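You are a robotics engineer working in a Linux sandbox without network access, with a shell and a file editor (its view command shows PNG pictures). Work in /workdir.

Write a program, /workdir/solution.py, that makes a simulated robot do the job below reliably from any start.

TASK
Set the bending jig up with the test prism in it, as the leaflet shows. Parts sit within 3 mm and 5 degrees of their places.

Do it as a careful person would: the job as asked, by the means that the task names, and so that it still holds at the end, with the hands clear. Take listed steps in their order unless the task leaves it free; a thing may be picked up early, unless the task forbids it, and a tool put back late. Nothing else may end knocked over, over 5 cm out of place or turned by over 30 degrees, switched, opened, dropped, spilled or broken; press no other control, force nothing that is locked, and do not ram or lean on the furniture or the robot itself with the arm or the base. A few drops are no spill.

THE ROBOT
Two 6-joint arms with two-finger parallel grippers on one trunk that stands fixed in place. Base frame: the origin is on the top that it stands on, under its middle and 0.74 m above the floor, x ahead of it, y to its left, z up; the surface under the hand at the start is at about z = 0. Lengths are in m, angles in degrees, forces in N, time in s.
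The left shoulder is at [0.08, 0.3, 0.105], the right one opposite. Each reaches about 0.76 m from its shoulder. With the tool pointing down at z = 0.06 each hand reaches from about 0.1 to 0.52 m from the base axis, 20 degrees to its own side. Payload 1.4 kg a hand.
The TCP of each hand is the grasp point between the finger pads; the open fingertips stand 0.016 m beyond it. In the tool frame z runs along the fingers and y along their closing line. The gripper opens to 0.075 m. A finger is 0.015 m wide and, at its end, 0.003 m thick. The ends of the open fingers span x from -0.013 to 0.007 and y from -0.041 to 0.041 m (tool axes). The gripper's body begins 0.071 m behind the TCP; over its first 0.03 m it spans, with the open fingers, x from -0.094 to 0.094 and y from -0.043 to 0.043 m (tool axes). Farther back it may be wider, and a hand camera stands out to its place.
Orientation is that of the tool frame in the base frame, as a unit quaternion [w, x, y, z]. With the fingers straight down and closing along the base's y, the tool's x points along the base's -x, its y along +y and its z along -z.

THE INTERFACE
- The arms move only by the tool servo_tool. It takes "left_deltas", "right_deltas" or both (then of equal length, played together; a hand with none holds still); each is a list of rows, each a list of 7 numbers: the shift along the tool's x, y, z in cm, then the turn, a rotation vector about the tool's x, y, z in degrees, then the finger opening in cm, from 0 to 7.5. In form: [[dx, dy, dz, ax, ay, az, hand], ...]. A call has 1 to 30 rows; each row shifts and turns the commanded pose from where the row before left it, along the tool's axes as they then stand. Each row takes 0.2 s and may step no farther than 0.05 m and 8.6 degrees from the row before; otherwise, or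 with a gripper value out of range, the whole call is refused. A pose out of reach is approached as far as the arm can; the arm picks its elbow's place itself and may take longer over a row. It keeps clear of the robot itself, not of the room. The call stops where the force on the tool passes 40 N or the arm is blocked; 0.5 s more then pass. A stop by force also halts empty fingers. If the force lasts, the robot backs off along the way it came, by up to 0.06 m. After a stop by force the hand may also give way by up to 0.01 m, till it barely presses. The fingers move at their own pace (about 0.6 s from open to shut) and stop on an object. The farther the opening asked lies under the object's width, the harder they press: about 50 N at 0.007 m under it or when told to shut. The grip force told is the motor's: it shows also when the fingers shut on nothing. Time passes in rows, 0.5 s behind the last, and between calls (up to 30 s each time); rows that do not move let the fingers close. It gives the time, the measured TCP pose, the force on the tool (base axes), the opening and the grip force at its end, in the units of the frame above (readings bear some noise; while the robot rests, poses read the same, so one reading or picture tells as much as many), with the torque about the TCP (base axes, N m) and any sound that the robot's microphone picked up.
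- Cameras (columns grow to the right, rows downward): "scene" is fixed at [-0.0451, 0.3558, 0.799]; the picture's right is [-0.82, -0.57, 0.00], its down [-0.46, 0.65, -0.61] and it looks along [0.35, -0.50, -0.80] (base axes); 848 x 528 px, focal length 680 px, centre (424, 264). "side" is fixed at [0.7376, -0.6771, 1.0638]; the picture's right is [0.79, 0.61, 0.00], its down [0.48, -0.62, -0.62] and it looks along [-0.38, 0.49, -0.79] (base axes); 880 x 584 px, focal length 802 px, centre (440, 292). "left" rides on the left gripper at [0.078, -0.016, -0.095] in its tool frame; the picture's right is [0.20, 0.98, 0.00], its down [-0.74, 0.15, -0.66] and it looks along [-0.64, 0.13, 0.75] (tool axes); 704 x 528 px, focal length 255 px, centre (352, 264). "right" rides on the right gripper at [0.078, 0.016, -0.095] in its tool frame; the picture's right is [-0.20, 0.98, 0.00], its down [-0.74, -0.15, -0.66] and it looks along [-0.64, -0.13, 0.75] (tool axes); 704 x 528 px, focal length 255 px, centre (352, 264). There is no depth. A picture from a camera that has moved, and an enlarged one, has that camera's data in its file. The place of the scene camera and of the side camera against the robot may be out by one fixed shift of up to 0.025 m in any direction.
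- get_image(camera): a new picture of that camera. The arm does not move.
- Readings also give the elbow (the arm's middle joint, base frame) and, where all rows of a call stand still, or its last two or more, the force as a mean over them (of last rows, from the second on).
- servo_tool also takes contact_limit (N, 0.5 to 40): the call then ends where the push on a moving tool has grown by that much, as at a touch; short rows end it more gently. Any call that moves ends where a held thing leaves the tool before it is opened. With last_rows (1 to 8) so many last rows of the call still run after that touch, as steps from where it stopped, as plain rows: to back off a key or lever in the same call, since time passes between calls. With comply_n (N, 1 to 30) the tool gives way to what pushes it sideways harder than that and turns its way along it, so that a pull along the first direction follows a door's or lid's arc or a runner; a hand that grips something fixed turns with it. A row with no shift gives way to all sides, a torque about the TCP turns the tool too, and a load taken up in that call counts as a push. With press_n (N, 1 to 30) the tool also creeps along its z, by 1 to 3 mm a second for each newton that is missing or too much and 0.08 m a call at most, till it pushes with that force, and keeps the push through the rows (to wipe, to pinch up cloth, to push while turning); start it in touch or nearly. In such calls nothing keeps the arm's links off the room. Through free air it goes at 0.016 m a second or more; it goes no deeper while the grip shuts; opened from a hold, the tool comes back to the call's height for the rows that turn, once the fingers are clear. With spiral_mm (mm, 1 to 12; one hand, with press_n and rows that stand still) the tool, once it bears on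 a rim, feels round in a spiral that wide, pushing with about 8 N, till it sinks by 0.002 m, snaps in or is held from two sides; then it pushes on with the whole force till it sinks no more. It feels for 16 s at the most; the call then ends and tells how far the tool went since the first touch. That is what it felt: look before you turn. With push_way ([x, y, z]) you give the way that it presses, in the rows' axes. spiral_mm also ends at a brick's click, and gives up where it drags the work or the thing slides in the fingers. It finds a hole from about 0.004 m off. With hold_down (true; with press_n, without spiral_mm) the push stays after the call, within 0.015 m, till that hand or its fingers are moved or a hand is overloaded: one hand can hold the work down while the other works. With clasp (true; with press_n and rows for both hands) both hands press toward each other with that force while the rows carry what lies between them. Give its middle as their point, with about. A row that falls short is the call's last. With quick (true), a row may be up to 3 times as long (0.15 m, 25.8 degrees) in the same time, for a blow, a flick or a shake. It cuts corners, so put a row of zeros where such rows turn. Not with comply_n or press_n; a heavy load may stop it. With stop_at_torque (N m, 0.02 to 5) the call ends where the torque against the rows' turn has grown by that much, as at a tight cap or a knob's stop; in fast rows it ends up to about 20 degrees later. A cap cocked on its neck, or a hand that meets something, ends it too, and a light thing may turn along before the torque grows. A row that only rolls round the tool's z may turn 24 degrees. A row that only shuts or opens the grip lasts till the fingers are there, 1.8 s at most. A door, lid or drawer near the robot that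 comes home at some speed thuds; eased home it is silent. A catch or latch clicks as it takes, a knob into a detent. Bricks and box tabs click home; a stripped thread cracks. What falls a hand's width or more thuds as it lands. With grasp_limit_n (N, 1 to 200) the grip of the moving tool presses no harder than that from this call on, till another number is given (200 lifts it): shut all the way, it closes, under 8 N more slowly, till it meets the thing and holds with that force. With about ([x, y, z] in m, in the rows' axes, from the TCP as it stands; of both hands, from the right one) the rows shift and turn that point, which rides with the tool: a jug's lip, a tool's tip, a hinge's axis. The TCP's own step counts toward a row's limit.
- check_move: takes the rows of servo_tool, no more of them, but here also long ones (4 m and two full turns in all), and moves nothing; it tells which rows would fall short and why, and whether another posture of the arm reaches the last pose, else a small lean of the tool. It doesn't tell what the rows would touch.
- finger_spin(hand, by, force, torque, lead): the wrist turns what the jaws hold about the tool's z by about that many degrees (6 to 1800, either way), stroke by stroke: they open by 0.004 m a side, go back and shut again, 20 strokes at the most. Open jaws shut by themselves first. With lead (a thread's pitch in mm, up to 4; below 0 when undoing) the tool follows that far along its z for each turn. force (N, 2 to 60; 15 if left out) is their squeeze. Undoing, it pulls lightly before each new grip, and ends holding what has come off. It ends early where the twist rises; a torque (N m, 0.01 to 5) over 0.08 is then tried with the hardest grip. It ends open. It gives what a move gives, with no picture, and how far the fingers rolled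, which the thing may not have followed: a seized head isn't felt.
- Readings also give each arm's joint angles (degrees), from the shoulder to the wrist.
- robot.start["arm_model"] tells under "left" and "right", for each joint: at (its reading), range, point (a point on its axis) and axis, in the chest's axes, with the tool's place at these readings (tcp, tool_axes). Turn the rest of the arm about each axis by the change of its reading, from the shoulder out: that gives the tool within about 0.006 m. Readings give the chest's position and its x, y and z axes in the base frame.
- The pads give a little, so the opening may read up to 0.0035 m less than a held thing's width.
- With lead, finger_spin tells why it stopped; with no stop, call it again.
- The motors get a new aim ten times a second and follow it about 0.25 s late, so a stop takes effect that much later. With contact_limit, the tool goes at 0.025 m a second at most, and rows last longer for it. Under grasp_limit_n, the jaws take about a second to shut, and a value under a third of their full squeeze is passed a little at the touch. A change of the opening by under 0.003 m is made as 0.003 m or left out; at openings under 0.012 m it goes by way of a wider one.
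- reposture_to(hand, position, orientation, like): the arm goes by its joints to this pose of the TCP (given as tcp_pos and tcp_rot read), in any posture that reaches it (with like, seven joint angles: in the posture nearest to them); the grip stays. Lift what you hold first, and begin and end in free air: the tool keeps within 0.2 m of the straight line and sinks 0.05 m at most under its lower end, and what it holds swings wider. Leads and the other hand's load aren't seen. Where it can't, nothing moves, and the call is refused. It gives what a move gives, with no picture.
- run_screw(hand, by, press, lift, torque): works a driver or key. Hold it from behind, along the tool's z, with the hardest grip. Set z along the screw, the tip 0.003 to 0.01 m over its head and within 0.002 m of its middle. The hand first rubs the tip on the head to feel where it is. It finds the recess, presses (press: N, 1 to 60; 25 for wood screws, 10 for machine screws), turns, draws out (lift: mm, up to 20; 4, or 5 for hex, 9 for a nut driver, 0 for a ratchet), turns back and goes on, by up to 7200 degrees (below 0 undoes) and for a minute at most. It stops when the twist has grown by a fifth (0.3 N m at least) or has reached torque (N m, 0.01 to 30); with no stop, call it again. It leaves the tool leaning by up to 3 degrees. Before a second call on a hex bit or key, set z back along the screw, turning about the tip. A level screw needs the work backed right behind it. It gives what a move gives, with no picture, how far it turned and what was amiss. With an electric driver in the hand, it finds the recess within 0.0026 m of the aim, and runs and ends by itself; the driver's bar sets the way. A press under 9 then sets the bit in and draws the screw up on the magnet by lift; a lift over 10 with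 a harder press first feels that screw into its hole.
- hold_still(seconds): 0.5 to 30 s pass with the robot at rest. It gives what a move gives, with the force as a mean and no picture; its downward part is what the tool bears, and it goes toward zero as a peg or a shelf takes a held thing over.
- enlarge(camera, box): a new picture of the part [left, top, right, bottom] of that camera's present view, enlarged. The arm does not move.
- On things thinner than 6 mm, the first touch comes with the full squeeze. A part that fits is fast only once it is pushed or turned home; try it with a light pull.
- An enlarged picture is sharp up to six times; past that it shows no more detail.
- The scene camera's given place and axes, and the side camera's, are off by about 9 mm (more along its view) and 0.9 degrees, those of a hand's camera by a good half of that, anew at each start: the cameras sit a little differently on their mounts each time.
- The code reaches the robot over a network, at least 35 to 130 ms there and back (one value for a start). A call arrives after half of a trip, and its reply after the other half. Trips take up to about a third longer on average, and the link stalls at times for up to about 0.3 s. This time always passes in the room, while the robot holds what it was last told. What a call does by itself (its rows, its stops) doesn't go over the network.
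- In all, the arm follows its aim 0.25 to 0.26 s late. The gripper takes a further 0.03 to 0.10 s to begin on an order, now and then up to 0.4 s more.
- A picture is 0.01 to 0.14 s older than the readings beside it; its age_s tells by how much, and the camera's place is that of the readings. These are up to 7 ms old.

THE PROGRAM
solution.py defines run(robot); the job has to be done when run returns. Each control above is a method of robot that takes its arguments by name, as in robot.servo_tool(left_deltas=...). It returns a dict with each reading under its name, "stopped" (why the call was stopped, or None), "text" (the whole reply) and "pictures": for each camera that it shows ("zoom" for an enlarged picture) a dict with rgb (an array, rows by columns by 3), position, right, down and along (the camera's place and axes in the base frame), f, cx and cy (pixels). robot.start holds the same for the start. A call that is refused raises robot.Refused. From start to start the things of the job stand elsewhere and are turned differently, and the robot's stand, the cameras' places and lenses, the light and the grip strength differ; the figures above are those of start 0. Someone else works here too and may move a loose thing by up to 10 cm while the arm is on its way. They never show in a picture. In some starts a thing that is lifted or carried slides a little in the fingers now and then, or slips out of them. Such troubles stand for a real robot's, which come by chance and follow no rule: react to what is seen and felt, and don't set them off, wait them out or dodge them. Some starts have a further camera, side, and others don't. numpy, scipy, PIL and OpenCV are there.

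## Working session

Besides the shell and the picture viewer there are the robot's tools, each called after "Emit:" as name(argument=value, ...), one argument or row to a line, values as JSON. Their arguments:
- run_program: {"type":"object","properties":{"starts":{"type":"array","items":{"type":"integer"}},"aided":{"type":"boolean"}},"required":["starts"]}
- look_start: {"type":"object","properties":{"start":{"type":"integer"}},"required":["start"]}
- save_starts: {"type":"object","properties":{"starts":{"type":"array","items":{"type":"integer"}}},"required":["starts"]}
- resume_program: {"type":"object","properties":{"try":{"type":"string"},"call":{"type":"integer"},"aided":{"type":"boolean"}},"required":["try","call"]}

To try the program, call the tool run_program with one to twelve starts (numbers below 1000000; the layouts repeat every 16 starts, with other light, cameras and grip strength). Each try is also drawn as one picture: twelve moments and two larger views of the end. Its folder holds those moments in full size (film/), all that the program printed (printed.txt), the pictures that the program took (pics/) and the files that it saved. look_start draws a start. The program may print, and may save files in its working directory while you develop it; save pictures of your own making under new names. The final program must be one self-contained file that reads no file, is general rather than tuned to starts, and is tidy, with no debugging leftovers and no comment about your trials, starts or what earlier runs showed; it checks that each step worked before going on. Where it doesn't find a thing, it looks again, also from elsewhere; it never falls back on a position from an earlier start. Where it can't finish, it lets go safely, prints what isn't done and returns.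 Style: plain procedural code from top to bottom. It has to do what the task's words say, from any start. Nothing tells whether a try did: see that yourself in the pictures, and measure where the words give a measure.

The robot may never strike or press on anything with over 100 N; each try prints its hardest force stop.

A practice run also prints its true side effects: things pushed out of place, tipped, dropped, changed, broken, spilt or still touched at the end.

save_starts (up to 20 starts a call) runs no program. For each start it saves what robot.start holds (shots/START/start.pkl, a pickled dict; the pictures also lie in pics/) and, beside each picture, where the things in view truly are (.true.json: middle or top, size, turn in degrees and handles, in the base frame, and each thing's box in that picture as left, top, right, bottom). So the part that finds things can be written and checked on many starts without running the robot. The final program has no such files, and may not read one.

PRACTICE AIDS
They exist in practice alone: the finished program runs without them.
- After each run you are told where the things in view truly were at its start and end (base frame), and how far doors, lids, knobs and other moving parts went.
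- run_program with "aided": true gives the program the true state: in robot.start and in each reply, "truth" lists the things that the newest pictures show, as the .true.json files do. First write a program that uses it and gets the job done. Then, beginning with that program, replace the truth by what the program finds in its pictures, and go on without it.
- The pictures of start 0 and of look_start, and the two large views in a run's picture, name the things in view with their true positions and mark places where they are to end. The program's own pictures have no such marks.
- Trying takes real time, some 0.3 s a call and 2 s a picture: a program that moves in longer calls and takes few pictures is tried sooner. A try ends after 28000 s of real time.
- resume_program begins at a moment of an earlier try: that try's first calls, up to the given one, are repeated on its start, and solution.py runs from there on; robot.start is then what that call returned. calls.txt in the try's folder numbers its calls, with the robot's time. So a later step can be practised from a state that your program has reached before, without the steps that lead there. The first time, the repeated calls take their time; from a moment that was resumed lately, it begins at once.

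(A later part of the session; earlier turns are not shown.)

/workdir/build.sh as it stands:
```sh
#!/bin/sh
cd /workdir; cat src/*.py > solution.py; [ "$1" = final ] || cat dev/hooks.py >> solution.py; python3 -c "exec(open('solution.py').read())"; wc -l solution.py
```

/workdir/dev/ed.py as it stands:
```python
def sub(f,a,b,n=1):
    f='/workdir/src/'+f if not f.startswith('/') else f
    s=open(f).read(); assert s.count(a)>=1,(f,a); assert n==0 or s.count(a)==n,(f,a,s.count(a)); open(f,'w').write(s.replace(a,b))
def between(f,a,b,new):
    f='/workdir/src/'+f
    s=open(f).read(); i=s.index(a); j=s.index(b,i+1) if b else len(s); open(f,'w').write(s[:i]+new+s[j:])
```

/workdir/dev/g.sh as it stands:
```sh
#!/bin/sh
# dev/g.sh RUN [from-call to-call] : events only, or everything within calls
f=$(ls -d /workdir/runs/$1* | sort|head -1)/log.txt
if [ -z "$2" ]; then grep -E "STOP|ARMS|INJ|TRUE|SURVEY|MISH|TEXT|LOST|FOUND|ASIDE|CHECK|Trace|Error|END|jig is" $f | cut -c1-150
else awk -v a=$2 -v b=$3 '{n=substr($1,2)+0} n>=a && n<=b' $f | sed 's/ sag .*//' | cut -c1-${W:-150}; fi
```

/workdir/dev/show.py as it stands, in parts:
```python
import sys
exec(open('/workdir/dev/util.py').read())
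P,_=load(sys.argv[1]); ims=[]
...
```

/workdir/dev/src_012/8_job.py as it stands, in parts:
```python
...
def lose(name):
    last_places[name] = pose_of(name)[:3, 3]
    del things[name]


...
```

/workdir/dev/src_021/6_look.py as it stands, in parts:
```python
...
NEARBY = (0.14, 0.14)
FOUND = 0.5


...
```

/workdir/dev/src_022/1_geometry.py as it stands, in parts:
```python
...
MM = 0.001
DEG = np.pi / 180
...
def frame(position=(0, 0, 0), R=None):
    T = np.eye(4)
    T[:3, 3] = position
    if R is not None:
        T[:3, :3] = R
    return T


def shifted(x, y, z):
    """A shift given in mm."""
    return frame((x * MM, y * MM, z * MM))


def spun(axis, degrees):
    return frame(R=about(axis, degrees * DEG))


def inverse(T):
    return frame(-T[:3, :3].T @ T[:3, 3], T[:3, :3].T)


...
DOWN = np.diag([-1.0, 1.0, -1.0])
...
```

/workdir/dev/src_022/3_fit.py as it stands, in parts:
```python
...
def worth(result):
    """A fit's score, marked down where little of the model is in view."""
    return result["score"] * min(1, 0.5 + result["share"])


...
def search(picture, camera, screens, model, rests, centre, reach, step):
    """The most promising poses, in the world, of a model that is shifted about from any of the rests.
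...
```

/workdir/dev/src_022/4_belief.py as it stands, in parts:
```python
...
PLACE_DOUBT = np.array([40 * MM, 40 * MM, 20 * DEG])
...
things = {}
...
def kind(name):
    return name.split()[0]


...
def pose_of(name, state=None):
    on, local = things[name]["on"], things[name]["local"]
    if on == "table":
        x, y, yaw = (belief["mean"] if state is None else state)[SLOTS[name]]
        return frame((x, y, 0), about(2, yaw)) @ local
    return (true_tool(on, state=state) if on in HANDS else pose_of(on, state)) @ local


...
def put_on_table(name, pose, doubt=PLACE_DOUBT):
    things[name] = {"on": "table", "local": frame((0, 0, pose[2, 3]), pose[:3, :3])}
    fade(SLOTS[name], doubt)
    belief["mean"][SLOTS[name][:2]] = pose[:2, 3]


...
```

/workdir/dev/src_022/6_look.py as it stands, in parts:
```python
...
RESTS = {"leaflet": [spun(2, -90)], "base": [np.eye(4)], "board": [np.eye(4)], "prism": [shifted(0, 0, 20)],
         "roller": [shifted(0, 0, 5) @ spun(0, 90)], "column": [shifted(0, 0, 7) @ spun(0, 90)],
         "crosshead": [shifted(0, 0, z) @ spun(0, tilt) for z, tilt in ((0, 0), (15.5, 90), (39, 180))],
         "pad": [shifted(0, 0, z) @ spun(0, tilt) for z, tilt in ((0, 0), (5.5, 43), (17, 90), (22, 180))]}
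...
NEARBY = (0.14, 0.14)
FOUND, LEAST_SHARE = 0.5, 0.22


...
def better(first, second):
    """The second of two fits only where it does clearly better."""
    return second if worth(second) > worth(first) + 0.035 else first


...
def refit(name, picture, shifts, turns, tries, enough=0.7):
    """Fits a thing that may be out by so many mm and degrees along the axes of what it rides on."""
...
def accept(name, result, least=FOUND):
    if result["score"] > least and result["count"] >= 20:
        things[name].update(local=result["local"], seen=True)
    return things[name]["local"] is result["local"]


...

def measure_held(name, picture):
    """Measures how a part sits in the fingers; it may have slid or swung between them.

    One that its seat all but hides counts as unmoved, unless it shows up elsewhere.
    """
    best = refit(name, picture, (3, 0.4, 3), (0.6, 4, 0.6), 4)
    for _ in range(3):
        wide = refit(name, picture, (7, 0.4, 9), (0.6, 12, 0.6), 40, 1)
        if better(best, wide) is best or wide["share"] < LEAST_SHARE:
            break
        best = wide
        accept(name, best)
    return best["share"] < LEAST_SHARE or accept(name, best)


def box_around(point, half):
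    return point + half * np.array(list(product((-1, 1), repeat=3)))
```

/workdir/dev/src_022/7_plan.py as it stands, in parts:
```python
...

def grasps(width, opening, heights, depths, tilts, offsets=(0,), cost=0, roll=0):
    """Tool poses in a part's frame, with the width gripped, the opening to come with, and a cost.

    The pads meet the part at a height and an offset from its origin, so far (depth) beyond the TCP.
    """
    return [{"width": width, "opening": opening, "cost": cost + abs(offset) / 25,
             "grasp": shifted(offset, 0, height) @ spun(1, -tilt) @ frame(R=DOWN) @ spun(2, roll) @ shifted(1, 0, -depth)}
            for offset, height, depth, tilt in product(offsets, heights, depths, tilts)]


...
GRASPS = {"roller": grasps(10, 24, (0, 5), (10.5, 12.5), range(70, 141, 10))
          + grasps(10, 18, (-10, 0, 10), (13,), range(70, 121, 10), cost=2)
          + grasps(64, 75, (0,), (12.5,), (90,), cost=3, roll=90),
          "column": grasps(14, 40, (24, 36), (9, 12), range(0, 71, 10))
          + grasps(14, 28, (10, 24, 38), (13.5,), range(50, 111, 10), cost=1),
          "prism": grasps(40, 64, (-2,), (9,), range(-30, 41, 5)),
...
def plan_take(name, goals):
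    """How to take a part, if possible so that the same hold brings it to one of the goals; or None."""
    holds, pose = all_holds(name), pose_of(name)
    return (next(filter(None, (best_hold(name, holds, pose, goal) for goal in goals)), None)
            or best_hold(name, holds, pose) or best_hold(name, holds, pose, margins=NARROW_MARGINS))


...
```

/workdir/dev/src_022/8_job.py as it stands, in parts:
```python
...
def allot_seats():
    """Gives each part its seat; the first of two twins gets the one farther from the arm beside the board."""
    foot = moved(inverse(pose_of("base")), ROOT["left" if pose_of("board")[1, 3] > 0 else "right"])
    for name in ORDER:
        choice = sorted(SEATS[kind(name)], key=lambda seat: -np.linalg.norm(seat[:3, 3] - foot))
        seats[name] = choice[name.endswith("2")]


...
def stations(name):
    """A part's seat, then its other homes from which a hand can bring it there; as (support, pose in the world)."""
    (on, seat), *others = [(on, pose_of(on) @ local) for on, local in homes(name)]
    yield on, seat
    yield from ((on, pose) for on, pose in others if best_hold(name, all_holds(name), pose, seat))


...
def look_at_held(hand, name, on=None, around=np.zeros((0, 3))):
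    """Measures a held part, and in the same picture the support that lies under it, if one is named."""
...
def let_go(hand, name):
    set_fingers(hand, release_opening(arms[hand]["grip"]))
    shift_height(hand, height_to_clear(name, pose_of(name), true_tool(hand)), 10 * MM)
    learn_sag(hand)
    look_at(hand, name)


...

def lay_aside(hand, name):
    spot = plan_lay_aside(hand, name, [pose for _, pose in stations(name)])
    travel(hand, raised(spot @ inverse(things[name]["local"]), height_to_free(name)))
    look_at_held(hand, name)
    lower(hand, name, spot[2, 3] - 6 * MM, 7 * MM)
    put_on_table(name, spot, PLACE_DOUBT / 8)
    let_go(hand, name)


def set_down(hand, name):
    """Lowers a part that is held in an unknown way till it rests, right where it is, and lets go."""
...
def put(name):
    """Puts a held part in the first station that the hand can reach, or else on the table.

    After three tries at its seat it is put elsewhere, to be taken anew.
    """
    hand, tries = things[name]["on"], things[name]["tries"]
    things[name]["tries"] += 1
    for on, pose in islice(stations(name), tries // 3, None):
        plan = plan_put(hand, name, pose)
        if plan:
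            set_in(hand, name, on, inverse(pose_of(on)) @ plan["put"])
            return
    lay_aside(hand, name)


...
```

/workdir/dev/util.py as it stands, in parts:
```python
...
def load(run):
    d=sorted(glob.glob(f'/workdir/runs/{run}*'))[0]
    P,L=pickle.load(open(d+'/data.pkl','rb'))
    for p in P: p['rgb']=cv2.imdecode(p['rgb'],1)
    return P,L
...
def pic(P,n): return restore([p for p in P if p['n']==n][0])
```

```bash
cd /workdir; grep -h END runs/023*/log.txt; dev/g.sh 023_start152 | head -50
```

```text
[257 654s] END real 609 cpu 130 MB 255
[190 458s] END real 430 cpu 81 MB 227
[197 472s] END real 432 cpu 75 MB 227
[239 526s] END real 517 cpu 85 MB 243
[202 468s] END real 465 cpu 92 MB 254
[188 443s] END real 406 cpu 71 MB 237
[265 627s] END real 571 cpu 92 MB 240
[169 551s] END real 588 cpu 219 MB 244
[31 97s] SURVEY {'base': [451, 119], 'crosshead': [395, 298], 'pad': [578, 281], 'leaflet': [697, 1], 'board': [303, -211], 'prism': [147, 150]}
[31 97s] ARMS [-0.1  0.1 -0.1 -2.2  0.7  0.6] [-9.  1. -1.] [-0.   0.7 -0.1  0.2  0.8  1.6] [-1. -1.  2.]
[56 143s] CHECK roller 1 [0.  0.  0.1] 0.3
[76 183s] MISHAP the roller 2 does not go home
[77 187s] ASIDE roller 2 [305. 135.  13.]
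[99 246s] MISHAP the roller 2 is not in the fingers
[99 246s] LOST roller 2 [299. 128.  14.]
[107 263s] FOUND roller 2 table [324. 120.   5.] z [-0.55 -0.83  0.  ] # 39
[107 263s] LOST roller 2 [324. 120.   5.]
[107 263s] MISHAP no hand can take the roller 2 where it seems to lie
[109 263s] FOUND roller 2 table [325. 119.   5.] z [-0.55 -0.83  0.  ] # 41
[109 263s] LOST roller 2 [325. 119.   5.]
[109 263s] MISHAP no hand can take the roller 2 where it seems to lie
[112 309s] FOUND roller 2 base [319. 122.   7.] z [-0.58 -0.81  0.03] # 43
[118 350s] CHECK roller 2 [-60.3 -70.8 -28.2] 1.4
[125 363s] CHECK roller 2 [-58.2 -71.6 -28.6] 0.4
[129 368s] CHECK roller 2 [-58.2 -71.5 -28.9] 0.3
[132 372s] CHECK roller 2 [-58.1 -71.3 -29. ] 0.4
[133 374s] MISHAP the fingers don't get to the roller 2
[133 374s] LOST roller 2 [321. 120.   6.]
[133 374s] MISHAP no hand can take the roller 2 where it seems to lie
[134 374s] FOUND roller 2 base [388.  50.  21.] z [ 0.89 -0.44 -0.1 ] # 48
[140 413s] LOST roller 2 [388.  50.  21.]
[140 413s] MISHAP the roller 2 is not where it should be
[143 425s] FOUND roller 2 base [322. 120.   5.] z [-0.56 -0.83  0.03] # 51
[143 425s] LOST roller 2 [322. 120.   5.]
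[143 425s] MISHAP no hand can take the roller 2 where it seems to lie
[144 425s] FOUND roller 2 base [323. 120.   4.] z [-0.55 -0.83  0.  ] # 52
[144 425s] LOST roller 2 [323. 120.   4.]
[144 425s] MISHAP no hand can take the roller 2 where it seems to lie
[145 425s] FOUND roller 2 base [322. 120.   7.] z [-0.57 -0.82  0.06] # 53
[145 425s] LOST roller 2 [322. 120.   7.]
[145 425s] MISHAP no hand can take the roller 2 where it seems to lie
[146 425s] FOUND roller 2 base [322. 122.   7.] z [-0.57 -0.82  0.06] # 54
[146 425s] LOST roller 2 [322. 122.   7.]
[146 425s] MISHAP no hand can take the roller 2 where it seems to lie
[147 425s] FOUND roller 2 base [321. 123.   7.] z [-0.6  -0.8   0.04] # 55
[150 505s] CHECK roller 2 [-59.2 -69.  -28.5] 2.7
[153 510s] CHECK roller 2 [-58.2 -69.2 -28.9] 1.2
[158 516s] CHECK roller 2 [-58.1 -69.2 -29.2] 0.8
[164 526s] CHECK roller 2 [-57.6 -69.1 -29.6] 0.8
[165 528s] MISHAP the fingers don't get to the roller 2
[166 529s] LOST roller 2 [323. 123.   5.]
[166 529s] MISHAP no hand can take the roller 2 where it seems to lie
[169 551s] END real 588 cpu 219 MB 244
```

```bash
cd /workdir; W=170 dev/g.sh 023_start152 57 100 | grep -vE "fit .* base"
```

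```text
[58 154s]   swing r z=65 err [-1.2  1.6 -0.2] 0.5 F [-2. -3.  0.] w=24.4
[59 154s]   fit #25 right f388 board s=0.79 sh=0.62 chi=2 [ 0.1  0.5 -0. ] [-0.2 -0.3  0.1]
[59 154s]   fit #25 right f388 board s=0.79 sh=0.62 chi=0 [0.1 0.3 0.2] [-0.4 -0.5 -0.1]
[59 154s]   fit #25 right f388 roller s=0.86 sh=1.00 chi=0 [0.1 0.2 0.7] [ 0.5 -0.2  0. ]
[60 156s]   swing r z=55 err [-0.3 -0.2  0. ] 0.5 F [-0.  0.  2.] w=24.4
[61 158s]   shift r z=30 err [0.6 0.1 0.2] 0.2 F [-0.  0.  2.] w=24.4
[62 158s]   fit #26 right f335 board s=0.74 sh=0.63 chi=2 [ 0.8  0.4 -0. ] [-0.  -0.2 -0.2]
[62 158s]   fit #26 right f335 board s=0.74 sh=0.63 chi=0 [0.8 0.3 0.1] [-0.1 -0.3 -0.3]
[62 158s]   fit #26 right f335 roller s=0.82 sh=1.00 chi=0 [ 0.  -0.   0.2] [-0.2 -0.4  0. ]
[63 160s]   fingers right 0 8.3 58.0
[64 162s]   shift r z=62 err [-0.4 -0.1 -1.4] 0.2 F [ 0.  1. -4.] w=8.3
[65 162s]   fit #27 right f852 roller s=0.85 sh=0.65 chi=0 [-0.5  0.  -0.4] [0.1 0.4 0. ]
[65 162s]   fit #27 right f852 roller s=0.85 sh=0.65 chi=0 [-0.6  0.  -0.6] [0.1 0.4 0. ]
[65 162s] PLAN roller 2 ('right', 0.58, [51, 51, 52, 46, -4, -6], [0.0, 0.0, 10.0], 0)
[67 172s]   swing r z=75 err [ 4.4 -2.   2. ] 0.3 F [2. 3. 2.] w=8.3
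[68 172s]   fit #28 right f411 roller s=0.86 sh=0.66 chi=0 [0.  0.1 0. ] [-0.   0.1  0. ]
[68 172s]   fit #28 right f411 roller s=0.86 sh=0.66 chi=0 [0.1 0.1 0.1] [-0.   0.1  0. ]
[68 172s]   SEAT roller 2 [ 5.2  0.4 31.7] [-0.2  0.   0.2]
[69 175s]   swing r z=67 err [ 0.2 -0.5  0.7] 0.4 F [2. 1. 2.] w=8.3
[70 175s]   fit #29 right f415 roller s=0.88 sh=0.66 chi=0 [-0.  0. -0.] [-0.1 -0.  -0. ]
[70 175s]   fit #29 right f415 roller s=0.88 sh=0.66 chi=0 [-0.1  0.  -0.1] [-0. -0.  0.]
[70 175s]   SEAT roller 2 [ 0.5 -0.2 24. ] [0.4 0.2 0.1]
[71 178s]   shift r z=56 err [ 0.3 -0.5  2.1] 0.2 F [1. 1. 0.] w=8.3
[72 179s]   shift r z=47 err [ 0.  -0.1  1.7] 0.2 F [3. 4. 3.] w=8.3
[73 180s]   shift r z=40 err [0.5 0.7 7.3] 0.3 F [6. 7. 9.] w=8.3
[74 180s]   rss 153 244
[74 180s]   fit #30 right f420 roller s=0.76 sh=0.11 chi=0 [-0. -0. -0.] [ 0.  -0.3 -0. ]
[74 180s]   fit #30 right f420 roller s=0.56 sh=0.44 chi=1 [-3.2  0.1  5.1] [0.1 6.4 0. ]
[74 180s]   fit #30 right f420 roller s=0.56 sh=0.46 chi=0 [ 0.2 -0.   2.6] [-0.  -0.4 -0. ]
[74 180s]   SEAT roller 2 [0.3 5.6 7.3] [-6.5 -0.1 -0.1]
[75 183s]   shift r z=33 err [ 0.   0.5 13.3] 0.8 F [-6. -8.  2.] w=8.3
[76 183s]   fit #31 right f419 roller s=0.57 sh=0.45 chi=0 [-0.3  0.1  0.8] [0.  0.7 0. ]
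[76 183s]   fit #31 right f419 roller s=0.58 sh=0.44 chi=0 [-0.   0.   1.9] [0.  0.5 0. ]
[76 183s]   SEAT roller 2 [0.2 6.4 7.5] [-6.6 -0.1 -0.1]
[76 183s] MISHAP the roller 2 does not go home
[77 187s]   shift r z=74 err [ 0.2  0.3 -0.4] 0.2 F [-7. -9. -5.] w=8.3
[77 187s] PLAN roller 2 None
[77 187s] PLAN roller 2 None
[77 187s] ASIDE roller 2 [305. 135.  13.]
[78 200s]   swing r z=50 err [ 0.1  0.  -1.1] 0.3 F [-1. -4.  0.] w=8.3
[79 200s]   fit #32 right f848 roller s=0.50 sh=0.61 chi=0 [0.9 0.  0.5] [ 0.1 -1.   0. ]
[79 200s]   fit #32 right f848 roller s=0.79 sh=0.66 chi=2 [ 3.9 -0.1 -5.8] [-0.  -7.2 -0. ]
[79 200s]   fit #32 right f848 roller s=0.79 sh=0.66 chi=0 [ 0.1 -0.   0.1] [ 0.  0. -0.]
[80 204s]   shift r z=39 err [-0.9  0.6  1. ] 0.3 F [ 0. -1.  2.] w=8.3
[81 205s]   shift r z=31 err [-0.9  0.4  1.5] 0.3 F [ 1. -0.  2.] w=8.3
[82 207s]   shift r z=23 err [-0.9  0.5  2. ] 0.2 F [-1. -0.  1.] w=8.3
[83 208s]   shift r z=15 err [-0.7  1.   2.7] 0.2 F [0. 1. 4.] w=8.3
[84 209s]   shift r z=11 err [-0.5  2.   6.5] 0.2 F [1. 1. 6.] w=8.3
[85 210s]   shift r z=10 err [-0.8  1.9  7.7] 0.1 F [1. 1. 5.] w=8.3
[86 212s]   fingers right 22 22.4 0.1
[87 214s]   shift r z=39 err [-0.4  0.7 -5.9] 0.4 F [ 1. -2. -4.] w=22.4
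[88 214s]   fit #33 right f492 roller s=0.56 sh=1.00 chi=3 [ 3.3  3.7 -4.1] [1.8 0.4 0.2]
[88 214s]   cand #33 right roller 2 [(0.27, [292, 122, 13])]
[88 214s]   fit #33 right f492 roller s=0.74 sh=1.00 chi=6 [ 8.4  2.6 -8.4] [ 0.9 -1.1  0. ]
[88 214s] PLAN roller 2 ('left', 0.39, [-23, 13, 115, 56, 7, -79], [-17, 30, 84, 68, 0, -75], [-1.0, 0.0, 12.0], 24)
[91 230s]   swing r z=247 err [0.5 2.7 0.7] 0.3 F [-2. -1.  2.] w=22.4
[93 239s]   swing l z=60 err [-0.3 -0.3 -0.2] 0.2 F [-2. -0.  2.] w=24.4
[94 239s]   fit #34 left f539 roller s=0.49 sh=1.00 chi=2 [-1.5 -1.5  2.8] [-0.2 -0.2 -0.2]
[94 239s]   cand #34 left roller 2 [(0.43, [303, 133, 13])]
[94 239s]   fit #34 left f539 roller s=0.52 sh=1.00 chi=1 [-1.2 -1.6  2.8] [-0.8 -1.1 -0.1]
[95 241s]   swing l z=50 err [ 0.4 -0.6  0.9] 0.2 F [-0. -0.  3.] w=24.4
[96 243s]   shift l z=25 err [0.6 0.2 0.8] 0.3 F [-1. -1.  3.] w=24.4
[97 243s]   fit #35 left f455 roller s=0.47 sh=1.00 chi=1 [-0.2 -0.9 -0.3] [-0.1 -0.1 -0.1]
[97 243s]   cand #35 left roller 2 [(0.23, [302, 129, 13])]
[97 243s]   fit #35 left f455 roller s=0.56 sh=1.00 chi=1 [ 0.5 -1.3 -0.1] [-1.3 -1.2 -0. ]
[98 244s]   shift l z=26 err [-0.6  0.6 -0.5] 0.2 F [-1. -0.  2.] w=24.4
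[99 246s]   fingers left 0 0.0 39.4
[99 246s] MISHAP the roller 2 is not in the fingers
[99 246s] LOST roller 2 [299. 128.  14.]
[100 247s]   fingers left 22 22.1 0.0
```

```bash
cd /workdir; cat > /tmp/w.py <<'E'
import re,glob,numpy as np
allS={}
for f in sorted(glob.glob('runs/019_*/log.txt')+glob.glob('runs/02[1-3]_*/log.txt')):
    L=open(f).read().splitlines(); held=False; groups={}
    for l in L:
        if 'fingers' in l and 'fit' not in l and 'MISHAP' not in l: held = l.split()[4]=='0'
        m=re.search(r'fit #(\d+) \w+ f\d+ (roller|column|prism|crosshead|pad) s=([\d.]+) sh=([\d.]+) chi=\S+ \[(.*?)\] \[(.*?)\]',l)
        if m and held: groups.setdefault((int(m[1]),m[2]),[]).append((float(m[3]),float(m[4]),np.array(m[5].split(),float),np.array(m[6].split(),float)))
    for (n,k),g in groups.items():
        if len(g)<2: continue
        w=lambda r:r[0]*min(1,.5+r[1])
        if g[0][1]>0.22: allS.setdefault(k,[]).append(g[0][0])
        if w(g[1])>w(g[0])+0.035 and k!='crosshead' or (k=='crosshead' and w(g[1])>w(g[0])+0.035): print(f[5:17],n,k,[(r[0],r[1]) for r in g],g[1][2],g[1][3])
for k,v in allS.items(): print(k,len(v),np.percentile(v,[0,1,5,25,50]).round(2))
E
python3 /tmp/w.py
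```

```text
019_start100 25 roller [(0.0, 0.0), (0.74, 0.11), (0.72, 0.1)] [-3.1  0.1  2.7] [-0.  -8.3  0. ]
019_start100 44 roller [(0.0, 0.0), (0.47, 0.44), (0.47, 0.44)] [-8.7  0.1 -0.8] [ 0.1  7.7 -0. ]
019_start100 45 roller [(0.0, 0.0), (0.87, 0.12), (0.9, 0.11)] [-1.2 -0.  -0.8] [ 0.1 -6.3  0. ]
019_start100 49 prism [(0.55, 1.0), (0.69, 0.98), (0.83, 0.87), (0.84, 0.86)] [-4.   0.2 -3. ] [-0.1  0.3 -0.3]
019_start100 50 prism [(0.72, 0.87), (0.88, 0.87), (0.88, 0.87)] [ 0.4 -0.3 -4.7] [ 0.1 -5.   0.4]
019_start104 61 column [(0.79, 0.77), (0.89, 0.76), (0.92, 0.65)] [ 1.1 -0.2 -3.6] [-0.5  2.1  0. ]
019_start104 62 column [(0.69, 0.85), (0.88, 0.73), (0.88, 0.73)] [  1.9   0.4 -19.3] [ 0.4 -2.3 -0. ]
019_start104 73 column [(0.82, 0.46), (0.84, 0.51), (0.86, 0.52)] [-2.   0.4 -1.2] [ 0.5  7.4 -0. ]
019_start106 31 roller [(0.81, 0.17), (0.86, 0.18), (0.86, 0.17)] [ 0.4 -0.1 -3. ] [ 0.   1.2 -0. ]
019_start107 31 roller [(0.78, 0.21), (0.68, 0.44), (0.67, 0.44)] [-1.6  0.   5.4] [ 0.  -3.6  0. ]
019_start110 50 column [(0.58, 0.79), (0.77, 0.71), (0.77, 0.71)] [  0.6   0.2 -17. ] [ 0.2 -0.3  0. ]
019_start111 31 prism [(0.29, 1.0), (0.63, 0.91), (0.63, 0.91)] [ -0.7   0.  -22.1] [ 0.  -0.2  0.6]
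021_start112 26 roller [(0.75, 0.22), (0.81, 0.22), (0.8, 0.23)] [2.3 0.  0.8] [-0.   2.1  0. ]
021_start114 42 column [(0.85, 0.52), (0.92, 0.52), (0.92, 0.52)] [ 0.9 -0.1  0.4] [-0.2 -1.9  0. ]
021_start116 22 roller [(0.0, 0.0), (0.75, 0.1), (0.75, 0.1)] [-3.3 -0.   0.7] [ 0.  -8.2  0. ]
021_start116 23 roller [(0.0, 0.0), (0.34, 0.28), (0.34, 0.28)] [-7.5 -0.  -2.7] [ 0.   6.2 -0. ]
021_start116 30 roller [(0.0, 0.0), (0.71, 0.1), (0.73, 0.1)] [-3.3  0.   0.9] [ 0.  -8.3  0. ]
021_start116 33 roller [(0.71, 0.66), (0.79, 0.67), (0.89, 0.79), (0.88, 0.79)] [ 1.3  0.  -0.9] [ 0.   4.7 -0. ]
021_start117 24 roller [(0.77, 0.26), (0.83, 0.31), (0.76, 0.35)] [ 1.1  0.2 -0.3] [-0.3  2.4  0.1]
021_start118 26 roller [(0.83, 0.15), (0.88, 0.19), (0.87, 0.19)] [ 0.7 -0.1 -0.8] [ 0.1  2.5 -0. ]
022_start124 37 prism [(0.38, 1.0), (0.8, 0.93), (0.8, 0.93)] [  0.8   0.  -23.1] [0.1 1.7 0.8]
022_start126 27 roller [(0.78, 0.2), (0.87, 0.2)] [ 1.7 -0.  -1.5] [ 0.1 -6.8 -0. ]
022_start134 37 column [(0.7, 0.74), (0.89, 0.63), (0.89, 0.62)] [ -1.3  -0.4 -18.9] [-0.4  0.3 -0. ]
023_start140 38 prism [(0.34, 1.0), (0.74, 1.0), (0.75, 1.0)] [ 3.6 -0.1 13. ] [ 0.6 10.6  0.4]
023_start142 26 roller [(0.71, 0.24), (0.88, 0.16)] [7.  0.1 0.3] [ 0.  -1.3  0. ]
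023_start143 34 prism [(0.55, 1.0), (0.78, 1.0), (0.78, 1.0)] [-0.1 -0.2 -3.8] [ 0.1 -0.3  0.1]
023_start143 40 column [(0.68, 0.79), (0.85, 0.71), (0.85, 0.71)] [ -0.6   0.2 -18.4] [ 0.3 -1.1 -0. ]
023_start152 30 roller [(0.76, 0.11), (0.56, 0.44), (0.56, 0.46)] [-3.2  0.1  5.1] [0.1 6.4 0. ]
023_start152 32 roller [(0.5, 0.61), (0.79, 0.66), (0.79, 0.66)] [ 3.9 -0.1 -5.8] [-0.  -7.2 -0. ]
roller 376 [0.5  0.66 0.71 0.77 0.81]
prism 187 [0.29 0.37 0.7  0.77 0.8 ]
column 351 [0.58 0.7  0.78 0.84 0.86]
crosshead 172 [0.69 0.7  0.74 0.82 0.84]
pad 143 [0.68 0.71 0.76 0.82 0.85]
```

```bash
cd /workdir; python3 - <<'E'
exec(open('dev/ed.py').read())
between('6_look.py','def measure_held(','def box_around(','''def measure_held(name, picture):
    """Measures how a part sits in the fingers; it may have slid or swung between them.

    One that its seat all but hides counts as unmoved, unless it shows up clearly elsewhere.
    """
    best = refit(name, picture, (3, 0.4, 3), (0.6, 4, 0.6), 4)
    sunk = best["share"] < 0.35
    for _ in range(3):
        wide = refit(name, picture, (7, 0.4, 9), (0.6, 12, 0.6), 40, 1)
        if better(best, wide) is best or sunk and worth(wide) < 0.73:
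            break
        best = wide
        accept(name, best)
    return accept(name, best) or sunk


''')
sub('6_look.py','FOUND, LEAST_SHARE = 0.5, 0.22\n','FOUND = 0.5\n')
sub('8_job.py','''    things[name]["tries"] += 1
''','''    things[name]["tries"] += 1
    if tries:
        look_at_held(hand, name)
''')
sub('7_plan.py','''          + grasps(64, 75,''','''          + grasps(10, 22, (-24, 24), (13,), range(70, 111, 10), cost=2.5)
          + grasps(64, 75,''')
E
cat > /tmp/t.py <<'E'
exec(open('/workdir/dev/util.py').read())
import time
P,_=load('023_start152')
for n in (40,41,42,44):
    p=pic(P,n); allot_seats()
    if 'roller 2' not in things: 
        put_on_table('roller 2', frame((0.324,0.119,0.005))@spun(2,150)@spun(0,90))
    t=time.time(); r=plan_take('roller 2',(pose for _,pose in stations('roller 2')))
    print(n,pose_of('roller 2')[:3,3]/MM, r and (r['hand'],r['cost'],r['opening'],inverse(r['grasp'])[:3,3]/MM), time.time()-t)
E
python3 /tmp/t.py; S=0.7 python3 dev/show.py 023_start152 39 44 45
```

```text
40 [324. 119.   5.] ('left', np.float64(3.2425445515786486), 22, array([23.,  0., 13.])) 6.195764064788818
41 [324. 119.   5.] ('left', np.float64(3.2427241012101233), 22, array([23.,  0., 13.])) 6.095637798309326
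42 [324. 119.   5.] ('left', np.float64(3.242726180099039), 22, array([23.,  0., 13.])) 5.700376272201538
44 [319.29 122.42   7.1 ] ('right', np.float64(2.6343212828648856), 22, array([-24.64,   0.  ,  17.17])) 5.729294538497925
```

View /tmp/a.png

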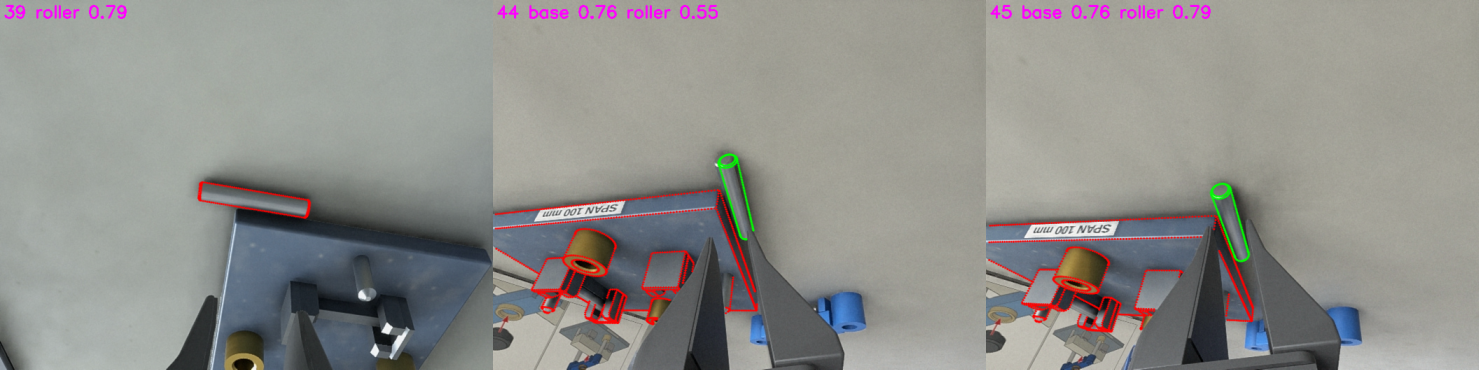

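```bash
cd /workdir; python3 - <<'E'
exec(open('dev/ed.py').read())
sub('7_plan.py','offsets=(0,), cost=0, roll=0):','offsets=(0,), cost=0, roll=0, across=-1):')
sub('7_plan.py','''    The pads meet the part at a height and an offset from its origin, so far (depth) beyond the TCP.
''','''    The pads meet the part at a height and an offset from its origin, so far beyond the TCP (depth) and along
    the tool's x (across).
''')
sub('7_plan.py','''             "grasp": shifted(offset, 0, height) @ spun(1, -tilt) @ frame(R=DOWN) @ spun(2, roll) @ shifted(1, 0, -depth)}''',
'''             "grasp": shifted(offset, 0, height) @ spun(1, -tilt) @ frame(R=DOWN) @ spun(2, roll)
             @ shifted(-across, 0, -depth)}''')
sub('7_plan.py','cost=3, roll=90)','cost=3, roll=90, across=4)')
sub('8_job.py','''    put_on_table(name, spot, PLACE_DOUBT / 8)
    let_go(hand, name)
''','''    put_on_table(name, spot, PLACE_DOUBT / 8)
    let_go(hand, name)
    if name in things and not any(np.isclose(spot[2, 3], rest[2, 3]) for rest in RESTS[kind(name)]):
        lose(name)
''')
sub('8_job.py','''    if name in things and not any(np.isclose''','''    if not any(np.isclose''')
sub('8_job.py','''def lay_aside(hand, name):
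''','''def lay_aside(hand, name):
    """Leaves a held part on the table; one that can't stay as it is left there has to be found anew."""
''')
E
cat > /tmp/t.py <<'E'
exec(open('/workdir/dev/util.py').read())
import time
P,_=load('023_start152')
p=pic(P,40); allot_seats(); B=pose_of('base'); D=pose_of('board')
for tag,T in [('end',B@shifted(-104.6,0,5)@spun(0,90)),('end2',B@shifted(-104.6,40,5)@spun(0,90)),('side',B@shifted(20,-84.6,5)@spun(2,90)@spun(0,90)),('side2',B@shifted(0,84.6,5)@spun(2,90)@spun(0,90)),('board',D@shifted(0,64.8,5)@spun(2,90)@spun(0,90)),('board2',D@shifted(30,-64.8,5)@spun(2,90)@spun(0,90)),
   ('onbase',B@shifted(-20,0,23)@spun(0,90)),('onbase2',B@shifted(-70,40,23)@spun(0,90)),('onbase3',B@shifted(-60,50,23)@spun(2,90)@spun(0,90)),('onbase4',B@shifted(-31,0,23)@spun(0,90))]:
    put_on_table('roller 2', T)
    t=time.time(); r=plan_take('roller 2',(pose for _,pose in stations('roller 2')))
    print(tag,pose_of('roller 2')[:3,3]/MM, r and (r['hand'],round(r['cost'],1),r['opening'],inverse(r['grasp'])[:3,3]/MM), round(time.time()-t,1))
E
python3 /tmp/t.py
```

```text
end [364.94 177.1    5.  ] None 7.9
end2 [386.95 210.5    5.  ] None 7.0
side [422.43  37.9    5.  ] ('left', np.float64(4.2), 75, array([ 4. ,  0. , 12.5])) 7.1
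side2 [498.83 190.19   5.  ] ('left', np.float64(5.1), 75, array([ 4. ,  0. , 12.5])) 8.3
board [ 361.28 -238.66    5.  ] ('right', np.float64(4.0), 75, array([ 4. ,  0. , 12.5])) 4.3
board2 [ 232.38 -205.76    5.  ] ('right', np.float64(5.0), 75, array([ 4. ,  0. , 12.5])) 4.1
onbase [435.58 130.55  23.  ] ('left', np.float64(2.8), 18, array([-11.,   0.,  13.])) 1.8
onbase2 [415.84 191.47  23.  ] ('left', np.float64(2.4), 18, array([ 9.,  0., 13.])) 5.4
onbase3 [429.69 194.31  23.  ] ('right', np.float64(5.5), 75, array([ 4. ,  0. , 12.5])) 4.5
onbase4 [426.4  136.61  23.  ] ('left', np.float64(3.3), 18, array([-11.,   0.,  13.])) 2.0
```

```bash
cd /workdir; cat >> /tmp/t.py <<'E'
for across,depth in ((-2,12.5),(-4,12.5),(-3,13.5)):
  GRASPS['roller']=grasps(64, 75, (0,), (depth,), (90,), cost=3, roll=90, across=across)
  for tag,T in [('end',B@shifted(-104.6,0,5)@spun(0,90)),('end2',B@shifted(-104.6,40,5)@spun(0,90)),('far',B@shifted(104.6,0,5)@spun(0,90))]:
    put_on_table('roller 2', T)
    r=plan_take('roller 2',(pose for _,pose in stations('roller 2')))
    print(across,tag, r and (r['hand'],round(r['cost'],1),r['opening'],np.arccos(-(r['take']@r['grasp'])[2,2])/DEG))
E
sed -i "s/^for tag,T in \[('end',B@shifted(-104.6,0,5)@spun(0,90)),('end2',B@shifted(-104.6,40,5)@spun(0,90)),('side'/for tag,T in 0*[('end',B@shifted(-104.6,0,5)@spun(0,90)),('end2',B@shifted(-104.6,40,5)@spun(0,90)),('side'/" /tmp/t.py; python3 /tmp/t.py
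```

```text
-2 end None
-2 end2 None
-2 far None
-4 end None
-4 end2 None
-4 far None
-3 end None
-3 end2 None
-3 far None
```

```bash
cd /workdir; ./build.sh; rm -rf dev/src_024; cp -r src dev/src_024; dev/g.sh 023_start148 | grep -v CHECK; dev/g.sh 023_start140 | grep -v CHECK;  dev/g.sh 023_start143 | grep -v CHECK
```

```text
1935 solution.py
[31 97s] SURVEY {'leaflet': [731, -1], 'base': [490, 105], 'prism': [334, 126], 'pad': [299, 281], 'board': [342, -283], 'crosshead': [311, -49]}
[31 97s] ARMS [-0.   0.6  0.6  4.2  0.3  0.8] [18.  2.  0.] [-0.1 -0.2  0.  -0.3 -1.5 -2.2] [ 1. -4. -3.]
[76 199s] MISHAP the fingers don't get to the roller 1
[137 332s] LOST prism [333. 126.  20.]
[137 332s] MISHAP the prism is not where it should be
[138 332s] FOUND prism table [241. 132.  20.] z [0. 0. 1.] # 46
[265 627s] END real 571 cpu 92 MB 240
[31 95s] SURVEY {'crosshead': [414, 203], 'pad': [446, 253], 'leaflet': [698, 63], 'board': [485, -169], 'base': [277, -8], 'prism': [207, 242]}
[31 95s] ARMS [ 0.5 -0.1  0.  -1.5  4.1 -2.9] [-6.  9. -1.] [-0.1  0.8  0.1 -0.6 -0.2 -2.9] [-2.  4. -0.]
[85 208s] ASIDE prism [260. 135.  20.]
[189 438s] LOST pad [445. 254.  11.]
[189 438s] MISHAP the pad is not where it should be
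[231 577s] FOUND pad table [216. 133.   0.] z [0. 0. 1.] # 85
[257 654s] END real 609 cpu 130 MB 255
[30 92s] SURVEY {'leaflet': [694, 181], 'crosshead': [448, 293], 'prism': [436, 131], 'pad': [363, 469], 'board': [324, -198], 'base': [252, 71]}
[30 92s] ARMS [-0.   0.3  0.1  0.6 -0.9 -0.1] [ 2. -2.  2.] [-0.2  0.2  0.4  2.8 -1.1 -1.7] [13. -2. -2.]
[239 526s] END real 517 cpu 85 MB 243
```

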